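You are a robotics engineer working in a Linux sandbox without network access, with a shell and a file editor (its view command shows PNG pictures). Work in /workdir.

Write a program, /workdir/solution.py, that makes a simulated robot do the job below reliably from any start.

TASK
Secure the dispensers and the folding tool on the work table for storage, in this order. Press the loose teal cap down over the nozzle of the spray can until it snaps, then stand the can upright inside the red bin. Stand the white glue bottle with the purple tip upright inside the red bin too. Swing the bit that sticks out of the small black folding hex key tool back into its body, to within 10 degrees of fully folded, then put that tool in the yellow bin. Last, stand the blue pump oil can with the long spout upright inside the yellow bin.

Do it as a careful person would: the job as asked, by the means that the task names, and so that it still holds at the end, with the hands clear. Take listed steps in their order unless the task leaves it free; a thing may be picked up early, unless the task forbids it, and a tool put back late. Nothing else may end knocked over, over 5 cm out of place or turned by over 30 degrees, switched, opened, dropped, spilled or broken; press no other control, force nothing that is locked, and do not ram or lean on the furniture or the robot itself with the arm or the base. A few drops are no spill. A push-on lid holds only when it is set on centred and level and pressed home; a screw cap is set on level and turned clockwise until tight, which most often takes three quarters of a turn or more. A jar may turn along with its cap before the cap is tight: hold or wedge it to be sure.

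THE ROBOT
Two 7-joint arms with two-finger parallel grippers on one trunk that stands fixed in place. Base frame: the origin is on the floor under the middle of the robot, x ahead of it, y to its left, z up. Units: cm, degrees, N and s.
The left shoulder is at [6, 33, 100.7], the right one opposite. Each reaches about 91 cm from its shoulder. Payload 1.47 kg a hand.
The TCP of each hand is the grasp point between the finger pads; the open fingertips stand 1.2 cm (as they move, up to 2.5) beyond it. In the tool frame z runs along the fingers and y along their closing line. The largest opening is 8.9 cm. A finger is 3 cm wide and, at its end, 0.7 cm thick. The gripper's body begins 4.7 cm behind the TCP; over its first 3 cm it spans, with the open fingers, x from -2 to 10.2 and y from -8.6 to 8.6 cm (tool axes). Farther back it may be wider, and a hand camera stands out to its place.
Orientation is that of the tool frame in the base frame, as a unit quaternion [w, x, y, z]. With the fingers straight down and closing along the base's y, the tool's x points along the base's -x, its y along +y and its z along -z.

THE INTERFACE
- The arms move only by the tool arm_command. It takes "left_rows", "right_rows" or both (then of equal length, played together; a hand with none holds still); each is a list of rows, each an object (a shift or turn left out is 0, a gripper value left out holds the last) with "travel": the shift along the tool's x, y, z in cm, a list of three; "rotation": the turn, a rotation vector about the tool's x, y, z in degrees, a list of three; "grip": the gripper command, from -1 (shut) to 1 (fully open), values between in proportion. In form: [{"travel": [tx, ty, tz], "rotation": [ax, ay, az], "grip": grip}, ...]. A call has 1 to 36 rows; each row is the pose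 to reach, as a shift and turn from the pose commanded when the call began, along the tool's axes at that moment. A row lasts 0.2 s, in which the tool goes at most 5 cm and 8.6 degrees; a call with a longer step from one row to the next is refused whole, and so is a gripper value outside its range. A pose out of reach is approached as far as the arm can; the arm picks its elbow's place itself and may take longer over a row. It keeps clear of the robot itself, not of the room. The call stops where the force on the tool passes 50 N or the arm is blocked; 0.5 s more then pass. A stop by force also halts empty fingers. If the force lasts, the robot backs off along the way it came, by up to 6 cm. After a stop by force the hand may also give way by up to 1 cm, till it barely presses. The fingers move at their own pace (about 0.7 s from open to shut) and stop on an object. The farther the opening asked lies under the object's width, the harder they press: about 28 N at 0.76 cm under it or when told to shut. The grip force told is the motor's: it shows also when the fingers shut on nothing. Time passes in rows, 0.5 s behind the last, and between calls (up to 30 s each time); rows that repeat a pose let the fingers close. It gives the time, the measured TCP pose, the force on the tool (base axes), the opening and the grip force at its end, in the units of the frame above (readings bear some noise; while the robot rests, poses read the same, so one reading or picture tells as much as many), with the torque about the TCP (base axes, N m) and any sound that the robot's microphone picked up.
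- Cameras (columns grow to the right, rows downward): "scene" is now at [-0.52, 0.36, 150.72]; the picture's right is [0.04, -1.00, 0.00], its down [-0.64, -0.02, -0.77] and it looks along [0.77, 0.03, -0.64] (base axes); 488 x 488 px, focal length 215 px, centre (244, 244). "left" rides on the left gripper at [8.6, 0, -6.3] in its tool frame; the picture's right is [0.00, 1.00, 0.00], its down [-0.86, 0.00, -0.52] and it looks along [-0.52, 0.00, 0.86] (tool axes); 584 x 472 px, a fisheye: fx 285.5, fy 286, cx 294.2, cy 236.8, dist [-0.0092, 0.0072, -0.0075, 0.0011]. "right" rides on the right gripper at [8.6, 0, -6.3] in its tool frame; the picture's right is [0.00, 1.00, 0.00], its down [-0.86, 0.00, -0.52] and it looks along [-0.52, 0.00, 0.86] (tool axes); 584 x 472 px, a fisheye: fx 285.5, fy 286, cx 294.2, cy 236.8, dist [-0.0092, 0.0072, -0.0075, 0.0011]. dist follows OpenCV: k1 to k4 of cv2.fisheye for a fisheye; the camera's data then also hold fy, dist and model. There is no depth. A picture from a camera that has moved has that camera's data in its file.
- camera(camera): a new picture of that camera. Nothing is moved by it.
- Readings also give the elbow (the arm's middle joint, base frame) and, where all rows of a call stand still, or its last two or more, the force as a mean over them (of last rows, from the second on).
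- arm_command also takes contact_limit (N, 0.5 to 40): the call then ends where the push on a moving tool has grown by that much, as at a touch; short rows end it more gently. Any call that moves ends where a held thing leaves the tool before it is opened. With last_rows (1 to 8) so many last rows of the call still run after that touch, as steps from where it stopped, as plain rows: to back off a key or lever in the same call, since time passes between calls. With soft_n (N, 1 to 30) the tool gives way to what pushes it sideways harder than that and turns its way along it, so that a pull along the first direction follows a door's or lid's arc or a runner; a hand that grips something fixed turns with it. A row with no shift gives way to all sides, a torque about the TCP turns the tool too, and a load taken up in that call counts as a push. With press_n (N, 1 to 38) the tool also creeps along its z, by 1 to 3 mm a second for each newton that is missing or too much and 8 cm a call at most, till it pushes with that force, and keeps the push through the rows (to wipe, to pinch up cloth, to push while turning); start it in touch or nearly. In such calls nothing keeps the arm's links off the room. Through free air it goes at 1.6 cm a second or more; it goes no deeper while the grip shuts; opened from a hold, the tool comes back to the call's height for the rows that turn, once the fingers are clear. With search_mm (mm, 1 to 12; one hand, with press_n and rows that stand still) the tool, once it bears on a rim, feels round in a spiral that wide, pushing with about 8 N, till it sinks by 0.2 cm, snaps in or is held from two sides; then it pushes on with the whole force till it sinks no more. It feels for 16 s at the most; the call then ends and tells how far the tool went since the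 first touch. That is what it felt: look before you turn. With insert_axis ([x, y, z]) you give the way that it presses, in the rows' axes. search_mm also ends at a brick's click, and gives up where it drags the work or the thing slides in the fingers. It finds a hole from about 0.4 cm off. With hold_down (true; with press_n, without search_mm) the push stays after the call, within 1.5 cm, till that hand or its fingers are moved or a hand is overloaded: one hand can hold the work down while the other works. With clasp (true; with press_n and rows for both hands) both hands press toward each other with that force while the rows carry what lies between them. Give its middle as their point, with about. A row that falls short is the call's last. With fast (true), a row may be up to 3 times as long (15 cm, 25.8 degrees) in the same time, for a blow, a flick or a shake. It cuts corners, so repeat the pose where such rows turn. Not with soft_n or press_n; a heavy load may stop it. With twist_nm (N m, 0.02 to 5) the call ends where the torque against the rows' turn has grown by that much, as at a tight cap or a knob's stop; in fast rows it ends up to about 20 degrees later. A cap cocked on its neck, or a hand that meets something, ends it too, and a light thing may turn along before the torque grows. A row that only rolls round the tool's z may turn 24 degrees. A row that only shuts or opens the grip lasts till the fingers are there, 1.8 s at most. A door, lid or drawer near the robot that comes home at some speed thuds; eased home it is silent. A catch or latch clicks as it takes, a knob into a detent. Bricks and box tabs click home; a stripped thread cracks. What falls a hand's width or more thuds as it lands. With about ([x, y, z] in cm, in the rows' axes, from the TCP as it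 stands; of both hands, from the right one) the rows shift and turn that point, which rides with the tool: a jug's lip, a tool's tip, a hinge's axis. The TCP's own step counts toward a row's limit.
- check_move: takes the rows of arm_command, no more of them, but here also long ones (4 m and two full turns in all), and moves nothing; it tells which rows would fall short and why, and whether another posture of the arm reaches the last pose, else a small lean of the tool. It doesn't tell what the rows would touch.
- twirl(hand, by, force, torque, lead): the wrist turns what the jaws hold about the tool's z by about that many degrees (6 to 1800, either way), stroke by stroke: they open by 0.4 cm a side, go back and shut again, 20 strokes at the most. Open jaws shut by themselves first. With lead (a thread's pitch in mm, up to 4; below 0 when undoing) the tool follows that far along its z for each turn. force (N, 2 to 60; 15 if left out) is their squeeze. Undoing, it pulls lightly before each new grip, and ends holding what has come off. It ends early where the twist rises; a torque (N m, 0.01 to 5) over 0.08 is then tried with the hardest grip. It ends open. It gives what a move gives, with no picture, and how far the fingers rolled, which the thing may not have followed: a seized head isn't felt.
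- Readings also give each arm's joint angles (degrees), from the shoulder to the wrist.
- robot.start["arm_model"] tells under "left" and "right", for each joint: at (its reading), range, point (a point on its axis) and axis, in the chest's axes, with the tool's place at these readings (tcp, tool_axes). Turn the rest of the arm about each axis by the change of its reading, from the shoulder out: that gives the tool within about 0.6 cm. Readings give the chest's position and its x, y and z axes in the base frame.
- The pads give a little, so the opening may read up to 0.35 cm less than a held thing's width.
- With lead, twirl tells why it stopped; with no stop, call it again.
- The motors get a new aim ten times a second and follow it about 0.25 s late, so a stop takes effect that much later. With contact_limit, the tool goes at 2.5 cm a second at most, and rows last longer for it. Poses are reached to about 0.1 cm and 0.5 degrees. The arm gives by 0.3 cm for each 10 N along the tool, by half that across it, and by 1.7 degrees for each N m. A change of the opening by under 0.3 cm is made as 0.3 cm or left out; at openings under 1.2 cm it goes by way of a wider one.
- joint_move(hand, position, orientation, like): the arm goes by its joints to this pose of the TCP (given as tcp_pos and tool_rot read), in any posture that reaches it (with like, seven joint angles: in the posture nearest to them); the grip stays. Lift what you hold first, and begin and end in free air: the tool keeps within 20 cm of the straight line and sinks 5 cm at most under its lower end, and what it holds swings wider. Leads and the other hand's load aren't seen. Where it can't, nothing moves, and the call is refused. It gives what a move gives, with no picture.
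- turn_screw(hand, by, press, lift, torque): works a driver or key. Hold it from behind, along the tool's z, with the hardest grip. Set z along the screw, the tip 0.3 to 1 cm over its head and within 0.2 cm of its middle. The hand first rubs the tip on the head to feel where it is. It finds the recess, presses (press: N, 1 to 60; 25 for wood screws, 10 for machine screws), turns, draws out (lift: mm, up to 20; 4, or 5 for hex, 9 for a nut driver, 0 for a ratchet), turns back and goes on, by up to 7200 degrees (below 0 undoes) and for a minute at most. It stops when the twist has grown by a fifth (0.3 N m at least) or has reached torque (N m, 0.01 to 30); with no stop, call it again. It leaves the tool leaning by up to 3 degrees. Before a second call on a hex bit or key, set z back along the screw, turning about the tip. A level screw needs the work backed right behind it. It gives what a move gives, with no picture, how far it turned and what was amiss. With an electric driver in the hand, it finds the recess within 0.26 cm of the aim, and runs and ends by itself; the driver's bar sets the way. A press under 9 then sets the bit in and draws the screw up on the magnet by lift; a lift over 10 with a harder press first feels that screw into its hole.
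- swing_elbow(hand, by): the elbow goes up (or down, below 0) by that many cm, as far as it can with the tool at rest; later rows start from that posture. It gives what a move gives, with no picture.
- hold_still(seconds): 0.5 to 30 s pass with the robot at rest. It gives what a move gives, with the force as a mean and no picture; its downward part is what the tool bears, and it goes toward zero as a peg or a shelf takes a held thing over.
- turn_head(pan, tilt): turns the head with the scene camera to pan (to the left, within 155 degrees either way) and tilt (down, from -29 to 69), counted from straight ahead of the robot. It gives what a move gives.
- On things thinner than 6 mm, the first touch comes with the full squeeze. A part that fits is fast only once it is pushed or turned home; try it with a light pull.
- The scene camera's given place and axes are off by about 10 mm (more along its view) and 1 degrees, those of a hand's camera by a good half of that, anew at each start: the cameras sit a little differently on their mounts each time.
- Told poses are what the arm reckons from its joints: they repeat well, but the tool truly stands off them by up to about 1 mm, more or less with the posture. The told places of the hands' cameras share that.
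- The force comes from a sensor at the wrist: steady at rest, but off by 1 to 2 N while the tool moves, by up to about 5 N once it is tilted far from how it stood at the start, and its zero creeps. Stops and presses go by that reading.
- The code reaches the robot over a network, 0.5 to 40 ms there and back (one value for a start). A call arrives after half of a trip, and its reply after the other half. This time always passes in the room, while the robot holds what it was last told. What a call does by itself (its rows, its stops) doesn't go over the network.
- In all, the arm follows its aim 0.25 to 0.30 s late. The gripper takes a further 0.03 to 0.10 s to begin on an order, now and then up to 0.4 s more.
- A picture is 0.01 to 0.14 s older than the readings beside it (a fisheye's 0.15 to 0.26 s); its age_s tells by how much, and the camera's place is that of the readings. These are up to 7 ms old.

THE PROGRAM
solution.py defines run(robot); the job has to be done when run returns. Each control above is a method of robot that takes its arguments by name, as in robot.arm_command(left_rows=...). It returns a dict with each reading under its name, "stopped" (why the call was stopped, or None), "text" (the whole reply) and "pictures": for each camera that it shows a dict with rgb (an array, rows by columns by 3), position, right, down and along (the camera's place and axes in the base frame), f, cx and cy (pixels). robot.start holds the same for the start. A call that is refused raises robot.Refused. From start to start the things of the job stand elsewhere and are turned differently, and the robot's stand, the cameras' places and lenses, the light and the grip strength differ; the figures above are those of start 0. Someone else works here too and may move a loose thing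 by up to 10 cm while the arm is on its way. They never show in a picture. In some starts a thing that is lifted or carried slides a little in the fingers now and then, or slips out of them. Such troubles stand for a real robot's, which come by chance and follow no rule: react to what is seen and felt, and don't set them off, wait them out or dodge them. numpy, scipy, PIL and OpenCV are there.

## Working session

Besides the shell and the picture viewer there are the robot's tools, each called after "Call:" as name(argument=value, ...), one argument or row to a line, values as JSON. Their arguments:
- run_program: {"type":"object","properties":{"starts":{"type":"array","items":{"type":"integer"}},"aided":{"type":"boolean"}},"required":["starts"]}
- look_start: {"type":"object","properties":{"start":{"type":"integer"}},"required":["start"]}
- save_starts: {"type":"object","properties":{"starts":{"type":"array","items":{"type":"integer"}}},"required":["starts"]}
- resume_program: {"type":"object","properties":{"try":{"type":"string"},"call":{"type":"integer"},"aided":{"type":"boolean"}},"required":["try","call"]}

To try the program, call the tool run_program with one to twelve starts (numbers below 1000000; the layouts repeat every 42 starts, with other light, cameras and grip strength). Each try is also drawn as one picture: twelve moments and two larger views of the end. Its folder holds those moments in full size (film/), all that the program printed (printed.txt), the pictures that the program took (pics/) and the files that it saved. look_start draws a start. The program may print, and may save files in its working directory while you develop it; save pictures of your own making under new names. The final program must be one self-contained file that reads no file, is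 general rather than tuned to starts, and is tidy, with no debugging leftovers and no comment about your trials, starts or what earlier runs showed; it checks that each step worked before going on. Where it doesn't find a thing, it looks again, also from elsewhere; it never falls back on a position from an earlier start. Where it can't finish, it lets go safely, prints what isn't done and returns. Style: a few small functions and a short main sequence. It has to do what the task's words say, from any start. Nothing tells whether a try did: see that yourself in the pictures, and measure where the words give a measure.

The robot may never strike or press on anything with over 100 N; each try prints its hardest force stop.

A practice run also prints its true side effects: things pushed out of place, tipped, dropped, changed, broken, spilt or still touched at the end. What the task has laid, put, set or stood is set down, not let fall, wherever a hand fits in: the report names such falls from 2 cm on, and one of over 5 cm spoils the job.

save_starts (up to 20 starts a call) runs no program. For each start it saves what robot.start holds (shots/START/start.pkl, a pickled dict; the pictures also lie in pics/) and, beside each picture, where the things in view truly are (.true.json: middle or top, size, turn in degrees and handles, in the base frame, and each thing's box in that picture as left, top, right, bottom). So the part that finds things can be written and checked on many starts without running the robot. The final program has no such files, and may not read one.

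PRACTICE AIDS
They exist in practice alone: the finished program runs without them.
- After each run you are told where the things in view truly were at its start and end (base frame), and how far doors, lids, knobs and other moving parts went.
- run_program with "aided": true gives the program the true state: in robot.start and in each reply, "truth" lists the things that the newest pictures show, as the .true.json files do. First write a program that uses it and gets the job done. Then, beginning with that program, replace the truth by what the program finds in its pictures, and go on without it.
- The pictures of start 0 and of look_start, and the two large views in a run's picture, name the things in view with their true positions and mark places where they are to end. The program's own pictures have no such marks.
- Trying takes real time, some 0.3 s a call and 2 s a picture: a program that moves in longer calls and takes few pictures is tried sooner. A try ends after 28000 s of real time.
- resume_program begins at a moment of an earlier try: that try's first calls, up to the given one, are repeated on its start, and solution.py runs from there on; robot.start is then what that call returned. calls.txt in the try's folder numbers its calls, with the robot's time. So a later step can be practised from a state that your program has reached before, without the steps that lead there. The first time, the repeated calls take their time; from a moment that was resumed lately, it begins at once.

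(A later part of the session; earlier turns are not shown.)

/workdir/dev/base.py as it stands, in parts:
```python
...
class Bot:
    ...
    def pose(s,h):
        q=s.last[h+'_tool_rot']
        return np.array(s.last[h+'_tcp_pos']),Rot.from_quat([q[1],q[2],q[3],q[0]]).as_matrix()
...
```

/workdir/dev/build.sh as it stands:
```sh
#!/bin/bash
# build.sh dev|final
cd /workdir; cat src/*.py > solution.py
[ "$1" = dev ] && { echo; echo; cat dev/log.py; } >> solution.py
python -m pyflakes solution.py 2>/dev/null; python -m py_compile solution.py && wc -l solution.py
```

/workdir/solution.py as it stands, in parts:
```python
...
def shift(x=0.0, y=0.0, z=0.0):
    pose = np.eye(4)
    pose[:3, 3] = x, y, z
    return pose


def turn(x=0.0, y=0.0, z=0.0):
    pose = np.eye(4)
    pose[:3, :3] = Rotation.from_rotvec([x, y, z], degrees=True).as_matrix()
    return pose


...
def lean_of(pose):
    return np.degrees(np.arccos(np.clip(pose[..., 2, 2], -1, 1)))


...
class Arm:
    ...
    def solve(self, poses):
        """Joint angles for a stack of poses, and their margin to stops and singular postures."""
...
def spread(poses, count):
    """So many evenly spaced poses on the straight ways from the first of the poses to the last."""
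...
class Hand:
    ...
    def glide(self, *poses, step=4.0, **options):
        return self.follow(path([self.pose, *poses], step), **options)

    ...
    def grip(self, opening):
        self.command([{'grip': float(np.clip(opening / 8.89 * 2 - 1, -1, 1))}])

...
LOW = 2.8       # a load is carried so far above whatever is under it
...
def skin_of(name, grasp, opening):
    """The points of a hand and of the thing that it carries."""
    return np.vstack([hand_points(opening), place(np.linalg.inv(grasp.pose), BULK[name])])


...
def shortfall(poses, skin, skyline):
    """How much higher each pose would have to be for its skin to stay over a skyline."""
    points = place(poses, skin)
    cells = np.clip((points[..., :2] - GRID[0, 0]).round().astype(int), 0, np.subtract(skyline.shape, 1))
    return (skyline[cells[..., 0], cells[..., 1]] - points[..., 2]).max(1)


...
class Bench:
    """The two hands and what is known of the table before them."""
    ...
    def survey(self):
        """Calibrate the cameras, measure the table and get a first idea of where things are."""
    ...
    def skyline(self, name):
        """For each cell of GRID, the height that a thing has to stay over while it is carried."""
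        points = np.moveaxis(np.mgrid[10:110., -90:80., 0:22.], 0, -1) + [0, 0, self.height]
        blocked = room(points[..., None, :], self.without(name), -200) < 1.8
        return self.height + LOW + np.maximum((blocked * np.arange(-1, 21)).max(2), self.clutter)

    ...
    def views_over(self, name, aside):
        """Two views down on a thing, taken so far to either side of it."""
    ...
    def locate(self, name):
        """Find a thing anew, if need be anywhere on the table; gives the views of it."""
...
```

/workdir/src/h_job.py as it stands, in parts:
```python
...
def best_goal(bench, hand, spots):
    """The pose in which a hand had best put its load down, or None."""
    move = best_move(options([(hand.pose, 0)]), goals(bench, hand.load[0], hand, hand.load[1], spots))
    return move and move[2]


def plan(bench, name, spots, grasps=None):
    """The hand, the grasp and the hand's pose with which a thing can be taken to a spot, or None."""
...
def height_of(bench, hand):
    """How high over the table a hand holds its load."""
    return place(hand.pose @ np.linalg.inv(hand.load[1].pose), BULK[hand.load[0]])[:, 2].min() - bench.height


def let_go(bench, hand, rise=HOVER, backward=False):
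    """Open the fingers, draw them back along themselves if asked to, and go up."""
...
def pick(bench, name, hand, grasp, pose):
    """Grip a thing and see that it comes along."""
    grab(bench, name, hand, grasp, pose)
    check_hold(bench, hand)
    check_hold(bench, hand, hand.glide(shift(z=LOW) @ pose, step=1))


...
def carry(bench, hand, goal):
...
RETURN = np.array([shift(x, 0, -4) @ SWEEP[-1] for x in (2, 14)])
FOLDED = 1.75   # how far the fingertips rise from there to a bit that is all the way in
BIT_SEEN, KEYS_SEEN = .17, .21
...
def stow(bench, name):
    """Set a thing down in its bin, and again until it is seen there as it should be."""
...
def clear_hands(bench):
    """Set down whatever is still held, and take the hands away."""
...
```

```bash
cd /workdir; cut -c1-230 runs/028_start0/log.txt | tail -n +9; grep -h -E "fold |!!|real" runs/028_start{14,18,24}/log.txt | cut -c1-200
```

```text
[50 62s]   see yellow bin n2 q 0.90 [64.83 37.25 71.59] face 0.48/0.00 yaw 123 tilt 0 moved 0.1 err [-0.17  0.15] 0.3 ttilt 0
[56 68s]   see tool n2 q 0.79 [71.64 17.17 71.59] face 0.87/0.31 yaw 125 tilt 0 bit 0.45 keys 0.11 moved 0.1 err [0.04 0.27] -0.4 ttilt 1
[56 68s]   see tool on edge n2 q 0.47 [86.83 20.79 71.59] face 0.29/0.23 yaw -1 tilt 0  
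[56 68s]   see fallen tool n2 q 0.47 lean 90 ttilt 1 err [15.23  3.89  1.04]
[56 68s] plan tool folding_spots left grasp [4] gap 2.5 (0s)
[61 75s]   see tool n1 q 0.65 [71.72 16.81 71.59] face 0.75/0.35 yaw 126 tilt 0 bit 0.08 keys 0.18 moved 0.4 err [ 0.12 -0.09] 1.0 ttilt 1
[63 80s] grab l [72.01 16.63 74.38] w 4.1 F [ 0.2 -0.2  0.1] q [ 14  58   1  66  -1  56 -41] (0s)
[63 80s]   hold tool l w 4.1 F [ 0.2 -0.2  0.1] z 0.02
[64 81s]   hold tool l w 4.1 F [-0.2  0.3 -1.7] z 2.74
[64 81s] pick l [72.03 16.59 77.1 ] w 4.1 F [-0.2  0.3 -1.7] q [ 14  56   1  66  -1  59 -41] (0s)
[64 81s] plan_folding up False frame [71.    8.   89.61] x [-0.25 -0.43  0.87] (1s)
[64 81s]   way tool rows 23 high 9 top 8 x 17/17/16 m 24
[65 84s]   !! arm_command stopped in row 4 (left hand): the held thing left the tool;  
[65 84s]   hold tool l w 0.0 F [-0.2 -0.1  0.2] z 7.35
[66 85s]   let_go tool w 0.0 z 7.33 at [72.02 15.74]
[68 88s] carry raised Lost('the tool is not in the fingers')
[68 88s] fold raised Lost('the tool is not in the fingers')
[74 94s]   see tool n2 q 0.78 [71.88 16.39 71.59] face 0.74/0.33 yaw 124 tilt 0 bit 0.33 keys 0.10 moved 0.4 err [0.08 0.19] -0.4 ttilt 1
[74 94s]   see tool on edge n2 q 0.46 [86.83 20.85 71.59] face 0.27/0.21 yaw -0 tilt 0  
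[74 94s]   see fallen tool n2 q 0.46 lean 90 ttilt 1 err [15.03  4.65  1.04]
[74 94s] plan tool folding_spots left grasp [5] gap 2.0 (0s)
[79 100s]   see tool n1 q 0.65 [71.89 16.03 71.59] face 0.68/0.40 yaw 125 tilt 0 bit 0.08 keys 0.16 moved 0.4 err [ 0.09 -0.17] 1.3 ttilt 1
[81 105s] grab l [72.22 15.8  74.59] w 4.1 F [0.3 0.3 0.5] q [ 11  53   2  77   8  43 -49] (0s)
[81 105s]   hold tool l w 4.1 F [0.3 0.3 0.5] z 0.0
[82 106s]   hold tool l w 4.1 F [-0.3  0.2 -1.2] z 2.72
[82 106s] pick l [72.25 15.82 77.31] w 4.1 F [-0.3  0.2 -1.2] q [ 11  50   2  77   7  46 -49] (0s)
[82 106s] plan_folding up False frame [71.   16.   90.86] x [-0.13 -0.48  0.87] (2s)
[82 106s]   way tool rows 24 high 15 top 8 x 17/17/16 m 33
[83 114s]   hold tool l w 4.1 F [-0.4 -0.1 -1.5] z 5.19
[83 114s] carry l [71.2  16.64 79.78] w 4.1 F [-0.4 -0.1 -1.5] q [ 36  56 -32  68  18  62  83] (0s)
[83 114s]   way tool rows 11 high 11 top 19 x 16/16/16 m 10
[84 117s]   hold tool l w 4.1 F [-0.2  0.6 -0.9] z 17.19
[84 117s] carry l [71.73 18.89 91.78] w 4.1 F [-0.2  0.6 -0.9] q [-2 61 -5 42 51 96 66] (0s)
[93 145s]   hold tool l w 4.1 F [-0.2  0.6 -0.9] z 17.19
[93 145s] fold True bit 0.0 keys [5.1, 6.0, 4.9, 7.6, 5.8] depth [1.78] (2s)
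[93 145s]   way tool rows 12 high 11 top 17 x 16/18/18 m 12
[94 148s]   hold tool l w 4.07 F [ 0.5 -0.2 -0.5] z 3.22
[94 148s] carry l [73.65 15.81 77.81] w 4.07 F [ 0.5 -0.2 -0.5] q [ 33  60 -27  63  16  59  71] (0s)
[95 151s]   hold tool l w 4.07 F [ 0.   0.2 -0.3] z 0.02
[95 151s]   let_go tool w 4.07 z 0.01 at [73.33 15.66]
[97 155s] set_down True l [72.41 15.95 98.5 ] w 5.13 F [-0.2  0.1  0. ] q [ 29  51 -28  43  12  86  71] (0s)
[97 155s] put_aside  (0s)
[103 162s]   see tool n2 q 0.81 [72.99 15.44 71.59] face 0.42/0.23 yaw 61 tilt 0 bit 0.09 keys 0.03 moved 0.4 err [-0.11  0.34] -179.4 ttilt 1
[103 162s] plan tool homes left grasp [5] gap 2.2 (4s)
[108 173s]   see tool n1 q 0.47 [72.99 15.38 71.59] face 0.70/0.31 yaw 60 tilt 0 bit 0.09 keys 0.08 moved 0.1 err [-0.11  0.28] -179.6 ttilt 1
[110 178s] grab l [72.69 14.83 74.62] w 4.07 F [-0.9  0.2  2. ] q [  12   64    2   54    9   65 -111] (0s)
[110 178s]   hold tool l w 4.07 F [-0.9  0.2  2. ] z 0.03
[111 179s]   hold tool l w 4.07 F [-0.2  0.2 -1.7] z 2.65
[111 179s] pick l [72.64 14.84 77.24] w 4.07 F [-0.2  0.2 -1.7] q [  12   63    2   52    8   69 -110] (0s)
[111 179s]   hold tool l w 4.07 F [-0.2  0.2 -1.7] z 2.65
[111 179s] carry l [72.64 14.84 77.24] w 4.07 F [-0.2  0.2 -1.7] q [  12   63    2   52    8   69 -110] (0s)
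[113 180s]   see yellow bin n1 q 0.64 [64.42 38.2  71.59] face 0.00/0.00 yaw 123 tilt 0 moved 1.0 err [-0.58  1.1 ] 0.5 ttilt 0
[113 180s]   way tool rows 12 high 12 top 17 x 18/18/7 m 18
[114 184s]   hold tool l w 4.07 F [ 0.   0.  -1.5] z 16.31
[114 184s] carry l [60.51 39.86 90.9 ] w 4.07 F [ 0.   0.  -1.5] q [  -8   18    1  103    0   58 -154] (0s)
[116 185s]   see yellow bin n2 q 0.85 [64.88 37.46 71.59] face 0.21/0.00 yaw 123 tilt 0 moved 0.2 err [-0.12  0.36] -0.3 ttilt 0
[116 185s]   way tool rows 6 high 5 top 17 x 7/7/7 m 18
[117 187s]   hold tool l w 4.07 F [-0.1  0.3 -1.5] z 3.73
[117 187s] carry l [60.61 39.88 78.32] w 4.07 F [-0.1  0.3 -1.5] q [  -6   30   -2  109    1   41 -155] (0s)
[118 190s]   hold tool l w 4.07 F [-0.1  0.1 -1.5] z 0.66
[118 190s]   let_go tool w 4.07 z 0.11 at [60.68 39.84]
[120 193s] set_down True l [60.64 39.79 98.44] w 5.13 F [-0.1  0.1 -0.3] q [  -7   15    0   95    0   70 -154] (0s)
[120 193s] put_home True (1s)
[126 200s]   see tool n2 q 0.86 [61.51 40.51 71.99] face 0.21/0.22 yaw 33 tilt 0 bit 0.01 keys 0.05 moved 0.2 err [-0.09  0.11] -179.8 ttilt 1
[127 203s] real 452
[75 123s] fold True bit 0.0 keys [0.1, 0.1, 0.1, 0.1, 0.1] depth [1.7] (4s)
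[109 180s] real 422
[76 115s] fold True bit 0.0 keys [0.1, 0.1, 0.1, 0.1, 0.1] depth [1.77] (2s)
[108 170s] real 375
[76 123s] fold True bit 0.0 keys [0.1, 0.1, 0.1, 0.1, 0.1] depth [1.89] (2s)
[110 179s] real 418
```

```bash
cd /workdir; sed -i 's/^FOLDED = 1.75 /FOLDED = 1.8  /' src/h_job.py; cat > dev/drop3.py <<'EOF'

# experiment: drop the tool until it lies on its back or edge, then fold and stow it
def _drop(b,name,rng):
    b.locate(name); found=plan(b,name,spare_spots)
    if not found: print(name,'no plan'); return False
    h,g=found[:2]; pick(b,name,*found); goal=best_goal(b,h,spare_spots); carry(b,h,shift(z=LOW)@goal); sky=b.skyline(name); sk=skin_of(name,g,g.width+2)
    for _ in range(600):
        P=shift(z=rng.uniform(4,14))@goal@turn(*rng.normal(0,[50,60,20]))
        lean=lean_of(P@np.linalg.inv(g.pose))
        if 70<lean<130 and shortfall(P[None],sk,sky)[0]<0 and h.arm.solve(spread(np.array([h.pose,P]),6))[1].min()>5: break
    else: P=shift(z=18)@goal
    h.glide(shift(z=P[2,3]-h.pose[2,3]+3)@h.pose,shift(z=3)@P,P); z=height_of(b,h)
    h.grip(8.8); h.robot.hold_still(seconds=2); let_go(b,h); b.views_over(name,6.5)
    T=TRUTH[name]
    print(name,f'from {z:.0f} lean {lean:.0f} ->',T['tilt'],T['centre'],'moved',np.round(np.array(T['centre'][:2])-P[:2,3]),TRUTH.get('bit',{}).get('now'),'call',CALLS[0])
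    return T['tilt']<15
def _run(robot):
    b=Bench(robot); b.survey(); rng=np.random.default_rng(int(abs(b.things['glue'][1,3])*1000))
    try:
        for k in range(4):
            with contextlib.suppress(Lost):
                if not _drop(b,'tool',rng): break
        stow(b,'tool')
    except Trouble as e: print('trouble',e)
    clear_hands(b)
EOF
dev/build.sh dev; cat dev/drop3.py >> solution.py
```

```text
1659 solution.py
```

Call:
run_program(
  starts=[3,4,9,18,19,10],
  aided=true,
)

```text
start 3: the program ran to its end; ended at 206 s after 135 calls; force stops 0; side effects: none; picture: runs/029_start3/film.png
truly, at the start (base frame, cm): contact cleaner can middle [53.8, 13.2, 79.6], turned -88.0 degrees; glue bottle middle [65.5, -27.8, 80.2], turned -102.0 degrees; folding hex key tool middle [70.9, 14.0, 72.6], turned -122.0 degrees; parts bin middle [58.3, 44.1, 77.7], turned 23.0 degrees; oil can middle [59.9, -47.2, 80.8], turned -8.0 degrees; parts bin middle [61.0, -7.9, 77.7], turned 163.0 degrees
truly, at the end (base frame, cm): contact cleaner can middle [53.8, 13.2, 79.6], turned -88.0 degrees; parts bin top [61.0, -7.9, 71.9], turned 163.0 degrees; glue bottle middle [65.5, -27.8, 80.2], turned -102.0 degrees; fold-out cross-head bit middle [59.4, 39.2, 72.9], turned to -0.0 degrees (shut 0.0, open 180.0); folding hex key tool middle [60.5, 39.9, 73.0], turned -67.0 degrees; parts bin middle [58.3, 44.1, 77.7], turned 23.0 degrees; oil can middle [59.9, -47.2, 80.8], turned -8.0 degrees; parts bin top [58.3, 44.1, 71.9], turned 23.0 degrees; grey fan plug middle [55.0, -72.5, 93.0], turned 180.0 degrees; two millimetre hex key middle [58.3, 39.9, 73.0], turned to -0.0 degrees (shut 0.0, open 180.0)
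truly, parts that move: fold-out cross-head bit turns from 0 (shut) to 180 (open) degrees: 178 at the start, -0 to 178.5 on the way, -0 at the end; six millimetre hex key turns from 0 (shut) to 180 (open) degrees: 0 at the start, 0 to 2.4 on the way, 2.3 at the end; five millimetre hex key turns from 0 (shut) to 180 (open) degrees: 0 at the start, 0 to 0.7 on the way, 0.5 at the end; two millimetre hex key turns from 0 (shut) to 180 (open) degrees: 0 at the start, 0 to 0 on the way, -0 at the end; fan rotor turns from 0 (shut) to 360 (open) degrees: -0 at the start, -0 to -0 on the way, -0 at the end; hand vacuum switch turns from -11 (shut) to 11 (open) degrees: -11 at the start, -11 to -11 on the way, -11 at the end; four millimetre hex key turns from 0 (shut) to 180 (open) degrees: 0 at the start, 0 to 0 on the way, -0 at the end; three millimetre hex key turns from 0 (shut) to 180 (open) degrees: 0 at the start, 0 to 0 on the way, -0 at the end
tool from 10 lean 72 -> 179 [77.7, 14.7, 72.6] moved [11. -1.] 178.4 call 70

start 4: the program ran to its end; ended at 164 s after 133 calls; force stops 0; side effects: multitool was dropped, not set down; folding hex key tool was let fall 11 cm into its place; picture: runs/029_start4/film.png
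truly, at the start (base frame, cm): contact cleaner can middle [70.5, 23.6, 79.6], turned -85.0 degrees; glue bottle middle [67.3, -23.9, 80.2], turned 168.0 degrees; fold-out cross-head bit middle [56.2, 13.8, 72.5], turned to 178.0 degrees (shut 0.0, open 180.0); folding hex key tool middle [53.6, 18.4, 72.6], turned -149.0 degrees; parts bin middle [63.1, 47.8, 77.7], turned 38.0 degrees; oil can middle [58.2, -50.8, 80.8], turned -131.0 degrees; parts bin middle [65.4, -3.4, 77.7], turned 8.0 degrees
truly, at the end (base frame, cm): contact cleaner can middle [70.5, 23.6, 79.6], turned -85.0 degrees; parts bin top [65.4, -3.4, 71.9], turned 8.0 degrees; glue bottle middle [67.3, -23.9, 80.2], turned 168.0 degrees; fold-out cross-head bit middle [57.5, 18.2, 80.9], turned to 175.6 degrees (shut 0.0, open 180.0); folding hex key tool middle [57.6, 18.4, 75.6], turned -138.0 degrees; parts bin middle [63.1, 47.8, 77.7], turned 38.0 degrees; oil can middle [58.2, -50.8, 80.8], turned -131.0 degrees; parts bin top [63.1, 47.8, 71.9], turned 38.0 degrees; grey fan plug middle [55.0, -67.5, 93.0], turned -180.0 degrees
truly, parts that move: fold-out cross-head bit turns from 0 (shut) to 180 (open) degrees: 178 at the start, 175.6 to 178 on the way, 175.6 at the end; five millimetre hex key turns from 0 (shut) to 180 (open) degrees: 0 at the start, 0 to 0 on the way, 0 at the end; six millimetre hex key turns from 0 (shut) to 180 (open) degrees: 0 at the start, 0 to 0.3 on the way, 0.3 at the end; three millimetre hex key turns from 0 (shut) to 180 (open) degrees: 0 at the start, 0 to 0.4 on the way, 0.4 at the end; two millimetre hex key turns from 0 (shut) to 180 (open) degrees: 0 at the start, 0 to 0 on the way, 0 at the end; fan rotor turns from 0 (shut) to 360 (open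) degrees: -0 at the start, -0 to -0 on the way, -0 at the end; four millimetre hex key turns from 0 (shut) to 180 (open) degrees: 0 at the start, 0 to 0 on the way, 0 at the end
tool from 12 lean 85 -> 90 [57.6, 18.4, 75.6] moved [-0. -0.] 175.6 call 70
trouble no hand can get at the tool

start 9: the program ran to its end; ended at 395 s after 267 calls; force stops 0; side effects: none; picture: runs/029_start9/film.png
truly, at the start (base frame, cm): contact cleaner can middle [51.4, 12.7, 79.6], turned -137.0 degrees; glue bottle middle [59.7, -26.9, 80.2], turned -22.0 degrees; folding hex key tool middle [65.7, 17.4, 72.6], turned 167.0 degrees; parts bin middle [56.2, 45.2, 77.7], turned 0.0 degrees; oil can middle [58.2, -52.8, 80.8], turned 71.0 degrees; parts bin top [56.2, 45.2, 71.9], turned 0.0 degrees; lid middle [52.0, 23.0, 73.8], turned 90.0 degrees; parts bin middle [58.0, -10.0, 77.7], turned 180.0 degrees
truly, at the end (base frame, cm): contact cleaner can middle [51.4, 12.7, 79.6], turned -137.0 degrees; parts bin top [58.0, -10.0, 71.9], turned 180.0 degrees; glue bottle middle [59.7, -26.9, 80.2], turned -22.0 degrees; fold-out cross-head bit middle [71.8, 19.9, 73.7], turned to 175.9 degrees (shut 0.0, open 180.0); folding hex key tool middle [66.9, 21.8, 73.5], turned 28.0 degrees; parts bin middle [56.2, 45.2, 77.7], turned 0.0 degrees; oil can middle [58.2, -52.8, 80.8], turned 71.0 degrees; parts bin top [56.2, 45.2, 71.9], turned 0.0 degrees; grey fan plug middle [50.0, -72.5, 93.0], turned 180.0 degrees
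truly, parts that move: fold-out cross-head bit turns from 0 (shut) to 180 (open) degrees: 178 at the start, 175.9 to 178 on the way, 175.9 at the end; six millimetre hex key turns from 0 (shut) to 180 (open) degrees: 0 at the start, 0 to 0.2 on the way, 0.2 at the end; five millimetre hex key turns from 0 (shut) to 180 (open) degrees: 0 at the start, 0 to 0 on the way, 0 at the end; three millimetre hex key turns from 0 (shut) to 180 (open) degrees: 0 at the start, 0 to 0.5 on the way, 0.5 at the end; two millimetre hex key turns from 0 (shut) to 180 (open) degrees: 0 at the start, 0 to 0.1 on the way, 0.1 at the end; hand vacuum switch turns from -11 (shut) to 11 (open) degrees: -11 at the start, -11 to -11 on the way, -11 at the end; dust cup release button slides from 0 (shut) to 3 (open) mm: -0 at the start, -0 to -0 on the way, -0 at the end; fan rotor turns from 0 (shut) to 360 (open) degrees: -0 at the start, -0 to -0 on the way, -0 at the end
tool from 13 lean 85 -> 90 [71.6, 11.1, 73.5] moved [ 8. -5.] 175.9 call 70
trouble the bit could not be folded in

start 18: the program ran to its end; ended at 251 s after 165 calls; force stops 0; side effects: none; picture: runs/029_start18/film.png
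truly, at the start (base frame, cm): contact cleaner can middle [52.7, 24.0, 79.6], turned 59.0 degrees; parts bin top [45.2, -1.7, 71.9], turned -168.0 degrees; glue bottle middle [37.9, -28.2, 80.2], turned -151.0 degrees; folding hex key tool middle [59.0, 11.6, 72.6], turned -2.0 degrees; parts bin middle [52.6, 49.5, 77.7], turned 168.0 degrees; oil can middle [64.7, -48.2, 80.8], turned 177.0 degrees; parts bin top [52.6, 49.5, 71.9], turned 168.0 degrees; lid middle [42.0, 28.0, 73.8], turned 90.0 degrees; parts bin middle [45.2, -1.7, 77.7], turned -168.0 degrees; spare nozzle wheel middle [45.0, -10.1, 72.4], turned -168.0 degrees; spare nozzle wheel middle [50.2, -8.3, 72.4], turned -168.0 degrees
truly, at the end (base frame, cm): contact cleaner can middle [52.7, 24.0, 79.6], turned 59.0 degrees; parts bin top [45.0, -1.7, 71.9], turned -167.0 degrees; glue bottle middle [37.9, -28.2, 80.2], turned -151.0 degrees; fold-out cross-head bit middle [54.1, 54.1, 73.1], turned to 0.1 degrees (shut 0.0, open 180.0); folding hex key tool middle [55.3, 53.7, 73.0], turned 79.0 degrees; parts bin middle [52.6, 49.5, 77.7], turned 168.0 degrees; oil can middle [64.7, -48.2, 80.8], turned 177.0 degrees; parts bin top [52.6, 49.5, 71.9], turned 168.0 degrees; grey fan plug middle [40.0, -67.5, 93.0], turned 180.0 degrees; lid middle [42.0, 28.0, 73.8], turned 90.0 degrees
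truly, parts that move: fold-out cross-head bit turns from 0 (shut) to 180 (open) degrees: 178 at the start, -0 to 178 on the way, 0.1 at the end; five millimetre hex key turns from 0 (shut) to 180 (open) degrees: 0 at the start, 0 to 7.9 on the way, 7.9 at the end; six millimetre hex key turns from 0 (shut) to 180 (open) degrees: 0 at the start, 0 to 10.3 on the way, 10.3 at the end; four millimetre hex key turns from 0 (shut) to 180 (open) degrees: 0 at the start, 0 to 9.2 on the way, 9.2 at the end; fan rotor turns from 0 (shut) to 360 (open) degrees: -0 at the start, -0 to -0 on the way, -0 at the end; two millimetre hex key turns from 0 (shut) to 180 (open) degrees: 0 at the start, 0 to 6.1 on the way, 6.1 at the end; three millimetre hex key turns from 0 (shut) to 180 (open) degrees: 0 at the start, 0 to 7.9 on the way, 7.9 at the end; hand vacuum switch turns from -11 (shut) to 11 (open) degrees: -11 at the start, -11 to -11 on the way, -11 at the end
tool from 18 lean 40 -> 1 [55.7, 7.0, 72.6] moved [-2. -4.] 174.1 call 70
tool no plan

start 19: the program ran to its end; ended at 428 s after 282 calls; force stops 0; side effects: none; picture: runs/029_start19/film.png
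truly, at the start (base frame, cm): contact cleaner can middle [47.8, 18.7, 79.6], turned 33.0 degrees; parts bin top [53.0, 0.0, 71.9], turned -180.0 degrees; glue bottle middle [52.0, -18.1, 80.2], turned 98.0 degrees; folding hex key tool middle [59.9, 24.3, 72.6], turned -62.0 degrees; parts bin middle [48.4, 51.1, 77.7], turned 0.0 degrees; oil can middle [68.2, -44.8, 80.8], turned 1.0 degrees; parts bin top [48.4, 51.1, 71.9], turned 0.0 degrees; lid middle [47.0, 33.0, 73.8], turned 90.0 degrees; parts bin middle [53.0, 0.0, 77.7], turned -180.0 degrees; six millimetre hex key middle [58.3, 22.8, 72.7], turned to 0.0 degrees (shut 0.0, open 180.0); spare nozzle wheel middle [51.0, -8.2, 72.4], turned -180.0 degrees; spare nozzle wheel middle [56.5, -7.5, 72.4], turned -180.0 degrees
truly, at the end (base frame, cm): contact cleaner can middle [47.8, 18.7, 79.6], turned 33.0 degrees; parts bin top [53.0, 0.0, 71.9], turned -180.0 degrees; glue bottle middle [52.0, -18.1, 80.2], turned 98.0 degrees; fold-out cross-head bit middle [50.0, 44.4, 73.1], turned to 0.1 degrees (shut 0.0, open 180.0); folding hex key tool middle [49.2, 45.5, 73.0], turned -135.0 degrees; parts bin middle [48.4, 51.1, 77.7], turned 0.0 degrees; oil can middle [68.2, -44.8, 80.8], turned 1.0 degrees; parts bin top [48.4, 51.1, 71.9], turned 0.0 degrees; grey fan plug middle [45.0, -62.5, 93.0], turned -180.0 degrees; six millimetre hex key middle [47.3, 46.6, 72.7], turned to 17.6 degrees (shut 0.0, open 180.0); five millimetre hex key middle [47.9, 47.2, 72.7], turned to 14.8 degrees (shut 0.0, open 180.0); four millimetre hex key middle [48.4, 47.7, 72.7], turned to 14.7 degrees (shut 0.0, open 180.0)
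truly, parts that move: six millimetre hex key turns from 0 (shut) to 180 (open) degrees: 0 at the start, 0 to 17.7 on the way, 17.6 at the end; fold-out cross-head bit turns from 0 (shut) to 180 (open) degrees: 178 at the start, -0 to 179.4 on the way, 0.1 at the end; five millimetre hex key turns from 0 (shut) to 180 (open) degrees: 0 at the start, 0 to 14.8 on the way, 14.8 at the end; fan rotor turns from 0 (shut) to 360 (open) degrees: -0 at the start, -0 to -0 on the way, -0 at the end; four millimetre hex key turns from 0 (shut) to 180 (open) degrees: 0 at the start, 0 to 14.7 on the way, 14.7 at the end; two millimetre hex key turns from 0 (shut) to 180 (open) degrees: 0 at the start, 0 to 7.1 on the way, 7.1 at the end; three millimetre hex key turns from 0 (shut) to 180 (open) degrees: 0 at the start, 0 to 13.4 on the way, 13.4 at the end
tool from 18 lean 85 -> 1 [58.4, 26.9, 72.6] moved [1. 7.] 178.6 call 70
tool from 9 lean 79 -> 1 [47.8, 27.5, 72.6] moved [-10.   4.] 172.1 call 96
tool no plan

start 10: the program ran to its end; ended at 235 s after 151 calls; force stops 0; side effects: none; picture: runs/029_start10/film.png
truly, at the start (base frame, cm): contact cleaner can middle [60.2, 6.7, 79.6], turned 130.0 degrees; parts bin top [65.2, -8.8, 71.9], turned 82.0 degrees; glue bottle middle [58.9, -36.7, 80.2], turned 79.0 degrees; folding hex key tool middle [71.9, 18.1, 72.6], turned -45.0 degrees; parts bin middle [64.1, 38.6, 77.7], turned -33.0 degrees; oil can middle [74.0, -32.8, 80.8], turned 100.0 degrees; parts bin top [64.1, 38.6, 71.9], turned -33.0 degrees; parts bin middle [65.2, -8.8, 77.7], turned 82.0 degrees
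truly, at the end (base frame, cm): contact cleaner can middle [60.2, 6.7, 79.6], turned 130.0 degrees; parts bin top [65.2, -8.8, 71.9], turned 82.0 degrees; glue bottle middle [58.9, -36.7, 80.2], turned 79.0 degrees; fold-out cross-head bit middle [61.2, 35.5, 73.1], turned to 0.1 degrees (shut 0.0, open 180.0); folding hex key tool middle [62.2, 34.6, 73.0], turned 57.0 degrees; parts bin middle [64.1, 38.6, 77.7], turned -33.0 degrees; oil can middle [74.0, -32.8, 80.8], turned 100.0 degrees; parts bin top [64.1, 38.6, 71.9], turned -33.0 degrees
truly, parts that move: fold-out cross-head bit turns from 0 (shut) to 180 (open) degrees: 178 at the start, -0 to 178 on the way, 0.1 at the end; six millimetre hex key turns from 0 (shut) to 180 (open) degrees: 0 at the start, 0 to 12.8 on the way, 12.8 at the end; five millimetre hex key turns from 0 (shut) to 180 (open) degrees: 0 at the start, 0 to 10.7 on the way, 10.7 at the end; four millimetre hex key turns from 0 (shut) to 180 (open) degrees: 0 at the start, 0 to 11.1 on the way, 11.1 at the end; two millimetre hex key turns from 0 (shut) to 180 (open) degrees: 0 at the start, 0 to 11 on the way, 11 at the end; three millimetre hex key turns from 0 (shut) to 180 (open) degrees: 0 at the start, 0 to 14.3 on the way, 14.3 at the end
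tool from 18 lean 79 -> 90 [72.2, 10.3, 73.5] moved [-1. -1.] 168.6 call 70
```

```bash
cd /workdir; for s in 9 10 19 3; do echo == $s; awk -F'[[ ]' '$2>=70' runs/029_start$s/log.txt | grep -v -E "hold tool|carry |way tool|set_down|let_go|see fallen|grab|see yellow" | cut -c1-170 | head -32; done
```

```text
== 9
[82 104s]   see tool n2 q 0.47 [75.01 28.18 71.63] face 0.13/0.08 yaw -89 tilt 0 bit 0.01 keys 0.06 moved 19.0 err [ 3.41 17.08] 145.6 ttilt 90
[82 104s]   see tool on edge n2 q 0.83 [71.55 11.13 71.63] face 1.39/0.43 yaw -1 tilt 0  
[88 110s]   see tool n4 q 0.45 [71.63 11.2  71.63] face 0.36/0.37 yaw -18 tilt 0 bit 0.02 keys 0.18 moved 1.0 err [0.03 0.1 ] -142.9 ttilt 90
[88 110s]   see tool on edge n4 q 0.88 [71.54 11.12 71.63] face 1.34/0.45 yaw -1 tilt 0  
[95 128s] drag left pull [-3.44  6.1 ] tilt 0 (0s)
[101 135s]   see tool n2 q 0.38 [68.5  16.56 71.63] face 0.25/0.27 yaw 16 tilt 0 bit 0.03 keys 0.14 moved 1.8 err [ 0.1  -0.04] -115.9 ttilt 90
[101 135s]   see tool on edge n2 q 0.84 [68.4  16.64 71.63] face 1.27/0.47 yaw -5 tilt 0  
[107 141s]   see tool n4 q 0.44 [68.23 16.84 71.63] face 0.36/0.38 yaw -21 tilt 0 bit 0.04 keys 0.17 moved 0.9 err [-0.17  0.24] -153.3 ttilt 90
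[107 141s]   see tool on edge n4 q 0.87 [68.37 16.63 71.63] face 1.20/0.46 yaw -5 tilt 0  
[114 158s] drag left pull [-4.02 -5.73] tilt 0 (0s)
[120 164s]   see tool n2 q 0.39 [64.67 11.11 71.63] face 0.22/0.26 yaw 15 tilt 0 bit 0.03 keys 0.13 moved 0.9 err [-0.03  0.01] -117.4 ttilt 90
[120 164s]   see tool on edge n2 q 0.85 [64.73 11.19 71.63] face 1.21/0.35 yaw -5 tilt 0  
[126 171s]   see tool n4 q 0.44 [64.56 11.   71.63] face 0.34/0.24 yaw -165 tilt 0 bit 0.05 keys 0.16 moved 1.3 err [-0.14 -0.1 ] 63.3 ttilt 90
[126 171s]   see tool on edge n4 q 0.89 [64.71 11.16 71.63] face 1.24/0.40 yaw -5 tilt 0  
[133 189s] drag left pull [0.62 6.97] tilt 0 (0s)
[139 196s]   see tool n2 q 0.32 [65.49 18.27 71.63] face 0.56/0.38 yaw -5 tilt 0 bit 0.23 keys 0.18 moved 1.0 err [0.29 0.87] -134.2 ttilt 90
[139 196s]   see tool on edge n2 q 0.85 [65.21 17.46 71.63] face 1.38/0.41 yaw -9 tilt 0  
[145 201s]   see tool n4 q 0.46 [65.15 17.58 71.63] face 0.35/0.34 yaw 7 tilt 0 bit 0.06 keys 0.18 moved 1.0 err [-0.05  0.18] -121.6 ttilt 90
[145 201s]   see tool on edge n4 q 0.88 [65.19 17.47 71.63] face 1.27/0.42 yaw -9 tilt 0  
[152 219s] drag left pull [1.1  6.91] tilt 0 (0s)
[158 226s]   see tool n2 q 0.29 [66.5  24.47 71.63] face 0.41/0.40 yaw -13 tilt 0 bit 0.08 keys 0.19 moved 1.0 err [0.2  1.07] -138.4 ttilt 90
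[158 226s]   see tool on edge n2 q 0.88 [66.35 23.42 71.63] face 1.44/0.40 yaw -13 tilt 0  
[164 233s]   see tool n4 q 0.44 [66.19 23.5  71.63] face 0.36/0.36 yaw -30 tilt 0 bit 0.03 keys 0.19 moved 1.1 err [-0.11  0.1 ] -155.0 ttilt 90
[164 233s]   see tool on edge n4 q 0.89 [66.28 23.42 71.63] face 1.30/0.42 yaw -13 tilt 0  
[171 250s] drag left pull [-1.55 -6.83] tilt 0 (0s)
[177 256s]   see tool n2 q 0.39 [64.85 16.67 71.63] face 0.28/0.26 yaw 5 tilt 0 bit 0.07 keys 0.14 moved 1.0 err [ 0.05 -0.03] -116.8 ttilt 90
[177 256s]   see tool on edge n2 q 0.86 [64.8  16.71 71.63] face 1.19/0.39 yaw -15 tilt 0  
[183 261s]   see tool n4 q 0.46 [64.69 16.86 71.63] face 0.35/0.36 yaw -33 tilt 0 bit 0.03 keys 0.18 moved 1.0 err [-0.11  0.16] -155.0 ttilt 90
[183 261s]   see tool on edge n4 q 0.91 [64.73 16.71 71.63] face 1.05/0.41 yaw -16 tilt 0  
[190 278s] drag left pull [1.96 6.72] tilt 0 (0s)
[196 284s]   see tool n2 q 0.39 [66.54 22.64 71.63] face 0.28/0.21 yaw -175 tilt 0 bit 0.02 keys 0.17 moved 1.9 err [-0.06 -0.06] 62.3 ttilt 90
[196 284s]   see tool on edge n2 q 0.86 [66.65 22.77 71.63] face 1.31/0.42 yaw -15 tilt 0  
== 10
[82 103s]   see tool n2 q 0.48 [85.03 23.14 71.78] face 0.09/0.13 yaw 90 tilt 0 bit 0.03 keys 0.05 moved 16.5 err [12.83 12.84] -94.7 ttilt 90
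[82 103s]   see tool on edge n2 q 0.86 [72.24 10.36 71.78] face 0.57/0.31 yaw 79 tilt 0  
[88 109s]   see tool n4 q 0.38 [71.47 10.63 71.78] face 0.30/0.26 yaw 80 tilt 0 bit 0.03 keys 0.15 moved 0.3 err [-0.73  0.33] -105.2 ttilt 90
[88 109s]   see tool on edge n4 q 0.89 [72.26 10.35 71.78] face 0.59/0.31 yaw 79 tilt 0  
[95 128s] drag left pull [ 6.87 -1.34] tilt 20 (0s)
[101 132s]   see tool n2 q 0.80 [73.62 10.31 71.78] face 1.23/0.16 yaw 74 tilt 0 bit 0.90 keys 0.08 moved 4.6 err [-0.28  0.31] -3.3 ttilt 1
[101 132s]   see tool on edge n2 q 0.50 [86.75 20.69 71.78] face 0.22/0.14 yaw -3 tilt 0  
[101 132s] plan tool folding_spots left grasp [6] gap 3.0 (1s)
[106 141s]   see tool n1 q 0.58 [74.07 10.39 71.78] face 1.71/0.20 yaw 77 tilt 0 bit 1.17 keys 0.07 moved 0.5 err [0.17 0.39] 0.4 ttilt 1
[109 146s] pick l [73.37  9.65 77.68] w 4.12 F [-0.2 -0.1 -1.7] q [  12   68    2   43   19   71 -100] (0s)
[109 146s] plan_folding up False frame [71.   16.   91.05] x [-0.13 -0.48  0.87] (2s)
[120 186s] fold True bit 0.0 keys [12.8, 10.6, 11.1, 10.9, 14.3] depth [1.73] (2s)
[124 196s] put_aside  (0s)
[130 201s]   see tool n2 q 0.86 [73.2  15.44 71.78] face 0.37/0.34 yaw -149 tilt 0 bit 0.06 keys 0.06 moved 0.4 err [-0.    0.14] 0.5 ttilt 1
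[130 201s] plan tool homes left grasp [6] gap 2.5 (3s)
[135 209s]   see tool n1 q 0.61 [73.52 15.5  71.78] face 0.71/0.34 yaw -151 tilt 0 bit 0.10 keys 0.08 moved 0.3 err [0.32 0.2 ] -1.4 ttilt 1
[138 216s] pick l [73.83 15.79 77.75] w 4.12 F [ 0.2  0.  -1.4] q [ 20  50  -4  80 -19  39  63] (0s)
[144 228s] put_home True (1s)
[150 233s]   see tool n2 q 0.85 [62.24 34.67 72.18] face 0.32/0.29 yaw 148 tilt 0 bit 0.01 keys 0.07 moved 0.4 err [0.04 0.07] 0.5 ttilt 1
[151 235s] real 483
== 19
[76 95s]   see tool n2 q 0.86 [58.49 26.97 71.55] face 1.37/0.28 yaw 94 tilt 0 bit 0.85 keys 0.17 moved 5.9 err [0.09 0.07] -0.6 ttilt 1
[76 95s] plan tool spare_spots left grasp [7] gap 1.8 (2s)
[81 104s]   see tool n1 q 0.69 [58.51 26.68 71.55] face 2.26/0.32 yaw 94 tilt 0 bit 1.69 keys 0.11 moved 0.3 err [ 0.11 -0.22] -0.9 ttilt 1
[84 110s] pick l [58.46 26.29 77.55] w 4.12 F [ 0.2  0.2 -1. ] q [  -5   29    3  114   43   44 -121] (0s)
[87 117s]   !! arm_command None thud
[102 133s]   see tool n2 q 0.72 [47.59 27.48 71.55] face 0.72/0.17 yaw -178 tilt 0 bit 0.40 keys 0.06 moved 8.7 err [-0.21 -0.02] 2.1 ttilt 1
[102 133s]   see tool on edge n2 q 0.48 [47.39 26.88 71.55] face 0.34/0.18 yaw -176 tilt 0  
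[102 133s] plan tool spare_spots NONE (0s)
[114 143s]   see tool n2 q 0.83 [47.72 27.62 71.55] face 1.70/0.30 yaw -177 tilt 0 bit 1.28 keys 0.07 moved 0.2 err [-0.08  0.12] 3.0 ttilt 1
[114 143s] plan tool folding_spots NONE (0s)
[114 143s] plan tool spare_spots NONE (0s)
[120 150s]   see cap n2 q 0.82 [47.68 36.01 71.55]  moved 3.1 err [-0.02  0.01] ttilt 0
[120 150s] plan cap spare_spots left grasp [1] gap 1.2 (1s)
[125 157s]   see cap n1 q 0.52 [47.67 35.95 71.55]  moved 0.1 err [-0.03 -0.05] ttilt 0
[127 162s]   hold cap l w 5.91 F [-0.3  0.3  0.4] z 0.01
[128 163s]   hold cap l w 5.91 F [-0.2  0.5  0. ] z 2.77
[128 163s] pick l [47.7  36.07 77.38] w 5.91 F [-0.2  0.5  0. ] q [  0  12   0 138 -28  33 115] (0s)
[128 163s]   way cap rows 14 high 8 top 14 x 8/24/24 m 22
[129 166s]   hold cap l w 5.91 F [-0.4 -0.2  0.2] z 2.79
[130 170s]   hold cap l w 5.91 F [-0.4  0.3  0.3] z 0.03
[132 173s] put_aside  (0s)
[132 173s] make_room  (1s)
[138 179s]   see tool n2 q 0.81 [47.76 27.63 71.55] face 1.55/0.30 yaw -178 tilt 0 bit 1.11 keys 0.08 moved 0.0 err [-0.04  0.13] 2.3 ttilt 1
[138 179s] plan tool folding_spots left grasp [1] gap 0.7 (0s)
[143 188s]   see tool n1 q 0.67 [47.88 27.52 71.55] face 2.31/0.30 yaw -179 tilt 0 bit 2.00 keys 0.08 moved 0.2 err [0.08 0.02] 0.5 ttilt 1
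[145 193s] pick raised Lost('something is in the way to the tool')
[151 200s]   see tool n2 q 0.83 [47.63 27.54 71.55] face 1.69/0.30 yaw -177 tilt 0 bit 1.29 keys 0.08 moved 0.2 err [-0.07  0.04] 3.2 ttilt 1
[151 200s] plan tool folding_spots left grasp [1] gap 0.6 (0s)
[156 208s]   see tool n1 q 0.67 [47.79 27.55 71.55] face 2.33/0.29 yaw 180 tilt 0 bit 2.03 keys 0.08 moved 0.2 err [0.09 0.05] -0.0 ttilt 1
[158 214s] pick raised Lost('something is in the way to the tool')
[164 221s]   see tool n2 q 0.84 [47.64 27.72 71.55] face 1.78/0.28 yaw -178 tilt 0 bit 1.36 keys 0.08 moved 0.2 err [-0.06  0.12] 1.6 ttilt 1
[164 221s] plan tool folding_spots left grasp [1] gap 0.7 (0s)
== 3
[82 105s]   see tool n2 q 0.78 [77.58 14.64 71.56] face 1.66/0.53 yaw -28 tilt 0 bit 0.94 keys 0.39 moved 10.1 err [-0.12 -0.06] 179.9 ttilt 179
[82 105s]   see tool on edge n2 q 0.49 [77.79 14.5  71.56] face 0.64/0.29 yaw -44 tilt 0  
[82 105s] plan tool folding_spots left grasp [8] gap 3.0 (0s)
[87 112s]   see tool n1 q 0.61 [77.6  14.68 71.56] face 2.52/0.95 yaw -28 tilt 0 bit 1.49 keys 0.58 moved 0.0 err [-0.1  -0.02] 179.5 ttilt 179
[90 118s] pick l [75.54 15.71 77.43] w 4.09 F [ 0.5  0.7 -1.4] q [  8  48   7  92  16  13 -32] (0s)
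[90 118s] plan_folding up True frame [66.15 16.55 87.53] x [-0.25 -0.93  0.26] (2s)
[101 153s] fold True bit -0.0 keys [2.3, 0.6, -0.0, -0.0, -0.0] depth [1.93] (2s)
[105 162s] put_aside  (0s)
[111 167s]   see tool n2 q 0.86 [67.02 12.12 71.56] face 0.56/0.57 yaw -90 tilt 0 bit 0.02 keys 0.31 moved 0.1 err [-0.08  0.12] -180.0 ttilt 179
[111 167s] plan tool homes left grasp [5] gap 2.4 (4s)
[116 178s]   see tool n1 q 0.64 [66.92 11.79 71.56] face 0.83/0.79 yaw -90 tilt 0 bit 0.03 keys 0.37 moved 0.3 err [-0.18 -0.21] 179.5 ttilt 179
[119 184s] pick l [67.02 12.71 77.36] w 4.09 F [ 0.3 -0.3 -2.1] q [ 22  50  -1  75 -10  59 117] (0s)
[128 199s] put_home True (1s)
[134 204s]   see tool n2 q 0.87 [60.39 39.8  71.96] face 0.56/0.47 yaw -158 tilt 0 bit 0.01 keys 0.31 moved 0.6 err [-0.11 -0.1 ] 179.4 ttilt 179
[135 206s] real 399
```

```bash
cd /workdir; for s in 4; do echo == $s; awk -F'[[ ]' '$2>=70' runs/029_start$s/log.txt | grep -v -E "hold tool|carry |way tool|set_down|let_go|see fallen|grab|see yellow" | cut -c1-170 | head -32; done;  awk -F'[[ ]' '$2>=164' runs/029_start19/log.txt | grep -v -E "hold tool|carry |way tool|set_down|let_go|see fallen|see yellow|on edge" | cut -c1-170 | head -40; sed -n '143,146p' runs/029_start19/calls.txt | cut -c1-600; cat dev/show.py
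```

```text
== 4
[82 104s]   see tool n2 q 0.25 [46.54 23.19 71.63] face 0.10/0.09 yaw 1 tilt 0 bit 0.03 keys 0.03 moved 14.6 err [-11.06   4.79] 48.6 ttilt 90
[82 104s]   see tool on edge n2 q 0.45 [69.06 24.86 71.63] face 0.21/0.13 yaw 69 tilt 0  
[88 112s]   see tool n4 q 0.38 [82.73 20.76 71.63] face 0.26/0.09 yaw 160 tilt 0 bit 0.15 keys 0.06 moved 23.9 err [25.13  2.36] -152.4 ttilt 90
[88 112s]   see tool on edge n4 q 0.39 [69.17 24.9  71.63] face 0.17/0.11 yaw 68 tilt 0  
[119 145s]   see tool n10 q 0.52 [89.82 58.29 71.63] face 0.04/0.08 yaw 9 tilt 0 bit 0.00 keys 0.02 moved 52.1 err [32.22 39.89] 56.9 ttilt 90
[119 145s]   see tool on edge n10 q 0.50 [68.94 25.73 71.63] face 0.18/0.09 yaw 74 tilt 0  
[126 154s]   see tool n2 q 0.33 [89.2  57.99 71.63] face 0.24/0.18 yaw -9 tilt 0 bit 0.07 keys 0.09 moved 0.7 err [31.6  39.59] 38.7 ttilt 90
[126 154s]   see tool on edge n2 q 0.54 [89.28 57.89 71.63] face 0.14/0.14 yaw 1 tilt 0  
[132 159s]   see tool n4 q 0.35 [88.69 58.1  71.63] face 0.26/0.20 yaw -10 tilt 0 bit 0.09 keys 0.10 moved 1.1 err [31.09 39.7 ] 38.2 ttilt 90
[132 159s]   see tool on edge n4 q 0.61 [88.51 57.94 71.63] face 0.21/0.19 yaw 0 tilt 0  
[132 159s] make_room raised Trouble('no hand can get at the tool')
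[133 164s] real 326
[164 221s]   see tool n2 q 0.84 [47.64 27.72 71.55] face 1.78/0.28 yaw -178 tilt 0 bit 1.36 keys 0.08 moved 0.2 err [-0.06  0.12] 1.6 ttilt 1
[164 221s] plan tool folding_spots left grasp [1] gap 0.7 (0s)
[169 229s]   see tool n1 q 0.66 [47.91 27.54 71.55] face 2.29/0.25 yaw 180 tilt 0 bit 1.98 keys 0.09 moved 0.3 err [ 0.21 -0.06] -0.4 ttilt 1
[171 234s] grab raised Lost('something is in the way to the tool')
[171 234s] pick raised Lost('something is in the way to the tool')
[177 241s]   see tool n2 q 0.85 [47.59 27.64 71.55] face 1.47/0.28 yaw -177 tilt 0 bit 1.08 keys 0.07 moved 0.1 err [-0.11  0.04] 3.9 ttilt 1
[177 241s] plan tool folding_spots left grasp [1] gap 0.7 (0s)
[182 250s]   see tool n1 q 0.65 [47.9  27.6  71.55] face 2.29/0.25 yaw 179 tilt 0 bit 1.97 keys 0.08 moved 0.3 err [0.2 0. ] 0.1 ttilt 1
[184 255s] grab raised Lost('something is in the way to the tool')
[184 255s] pick raised Lost('something is in the way to the tool')
[190 262s]   see tool n2 q 0.80 [47.52 27.61 71.55] face 1.52/0.27 yaw -178 tilt 0 bit 1.09 keys 0.08 moved 0.1 err [-0.08  0.01] 3.9 ttilt 1
[190 262s] plan tool folding_spots left grasp [1] gap 0.6 (0s)
[195 270s]   see tool n1 q 0.66 [47.73 27.63 71.55] face 2.25/0.28 yaw 178 tilt 0 bit 1.94 keys 0.08 moved 0.2 err [0.13 0.03] 0.2 ttilt 1
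[197 276s] grab raised Lost('something is in the way to the tool')
[197 276s] pick raised Lost('something is in the way to the tool')
[203 283s]   see tool n2 q 0.84 [47.48 27.64 71.55] face 1.56/0.28 yaw -179 tilt 0 bit 1.14 keys 0.09 moved 0.1 err [-0.02  0.04] 4.0 ttilt 1
[203 283s] plan tool folding_spots left grasp [1] gap 0.6 (0s)
[208 291s]   see tool n1 q 0.67 [47.68 27.59 71.55] face 2.15/0.27 yaw 177 tilt 0 bit 1.86 keys 0.08 moved 0.2 err [ 0.18 -0.01] 0.1 ttilt 1
[210 296s] grab raised Lost('something is in the way to the tool')
[210 296s] pick raised Lost('something is in the way to the tool')
[216 303s]   see tool n2 q 0.82 [47.43 27.75 71.55] face 1.54/0.26 yaw -180 tilt 0 bit 1.10 keys 0.10 moved 0.1 err [-0.07  0.15] 3.0 ttilt 1
[216 303s] plan tool folding_spots left grasp [1] gap 0.6 (0s)
[221 312s]   see tool n1 q 0.68 [47.68 27.61 71.55] face 2.10/0.26 yaw 177 tilt 0 bit 1.80 keys 0.08 moved 0.3 err [0.18 0.01] 0.2 ttilt 1
[223 317s] grab raised Lost('something is in the way to the tool')
[223 317s] pick raised Lost('something is in the way to the tool')
[229 324s]   see tool n2 q 0.83 [47.45 27.8  71.55] face 1.58/0.29 yaw 178 tilt 0 bit 1.14 keys 0.10 moved 0.0 err [-0.05  0.2 ] 1.4 ttilt 1
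[229 324s] plan tool folding_spots left grasp [2] gap 1.1 (0s)
[234 332s]   see tool n1 q 0.67 [47.59 27.61 71.55] face 2.48/0.28 yaw 177 tilt 0 bit 2.13 keys 0.08 moved 0.2 err [0.09 0.01] -0.4 ttilt 1
[236 337s] grab l [48.11 28.05 74.69] w 4.07 F [-0.2  0.5  0.2] q [   2   26    1  121   10   52 -162] (0s)
[237 338s] pick l [48.02 28.06 77.46] w 4.07 F [-0.3  0.8 -1.7] q [   1   22    2  121   10   56 -161] (0s)
[237 338s] plan_folding up False frame [56.  16.  90.3] x [-0.25 -0.43  0.87] (3s)
[248 375s] fold True bit 0.0 keys [17.7, 14.8, 14.6, 7.1, 13.4] depth [1.86] (3s)
[252 384s] put_aside  (0s)
[258 390s]   see tool n2 q 0.84 [67.   14.93 71.55] face 0.39/0.29 yaw 90 tilt 0 bit 0.00 keys 0.08 moved 0.1 err [0.   0.13] -180.0 ttilt 1
[258 390s] plan tool homes left grasp [7] gap 1.9 (3s)
[263 400s]   see tool n1 q 0.73 [67.08 14.83 71.55] face 0.57/0.34 yaw 90 tilt 0 bit 0.00 keys 0.13 moved 0.1 err [0.08 0.03] 179.9 ttilt 1
[265 405s] grab l [67.02 14.19 74.8 ] w 4.12 F [-0.9  0.9  3.1] q [   5   48    6   88   36   46 -108] (0s)
[266 406s] pick l [66.96 14.27 77.45] w 4.12 F [-0.2  0.7 -1. ] q [   6   44    4   89   38   48 -108] (0s)
[275 420s] put_home True (1s)
[281 426s]   see tool n2 q 0.86 [49.07 45.55 71.95] face 0.34/0.23 yaw -45 tilt 0 bit 0.01 keys 0.11 moved 0.2 err [-0.13  0.05] 0.4 ttilt 1
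143 187.8 s camera
144 191.0 s arm_command
145 193.2 s arm_command
146 196.7 s joint_move
# show.py scale  run:index-or-call ...   : crops with the true (green) and the found (magenta) outline
exec(open('/workdir/dev/load.py').read())
ims=[]
for a in sys.argv[1:]:
    run,call=a.split(':'); REC,views=rec(run)
    for r in [r for r in REC if r['calls'][-1]==int(call)]:
        for v in views(r)[:2]:
            T=r['true'] if r['true'] is not None else r['pose']; n=r['name']; zc={'tool':1,'cap':2}.get(n,8); c=v.project(place(T,[[0,0,zc]]))[0]
            h=int(285/np.linalg.norm(v.origin-place(T,[[0,0,zc]])[0])*(20 if 'bin' in n else 13 if n=='oil can' else 9)); k=400/(2*h)
            M=np.array([[k,0,200-k*c[0]],[0,k,200-k*c[1]]])
            im=cv2.warpAffine(u8(v.rgb*(.6+.4*v.seen[...,None])*1.3),M,(400,400),flags=cv2.INTER_CUBIC)
            mk=cv2.warpAffine(u8(v.masks[OUTLINES[n][0][0]]*.6+.2*v.seen),M,(400,400))
            for P,col in ((T,(0,255,0)),(r['pose'],(255,0,255))):
              for _,pts in OUTLINES[n]:
                for p in v.project(place(P,contour(v,P,pts)))[::2]:
                    for i in (im,mk): cv2.circle(i,tuple(int(a) for a in M@[*p,1]),1,col,-1)
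            ims+=[im,mk]
mont(ims[:12],4,'/tmp/m.png')
```

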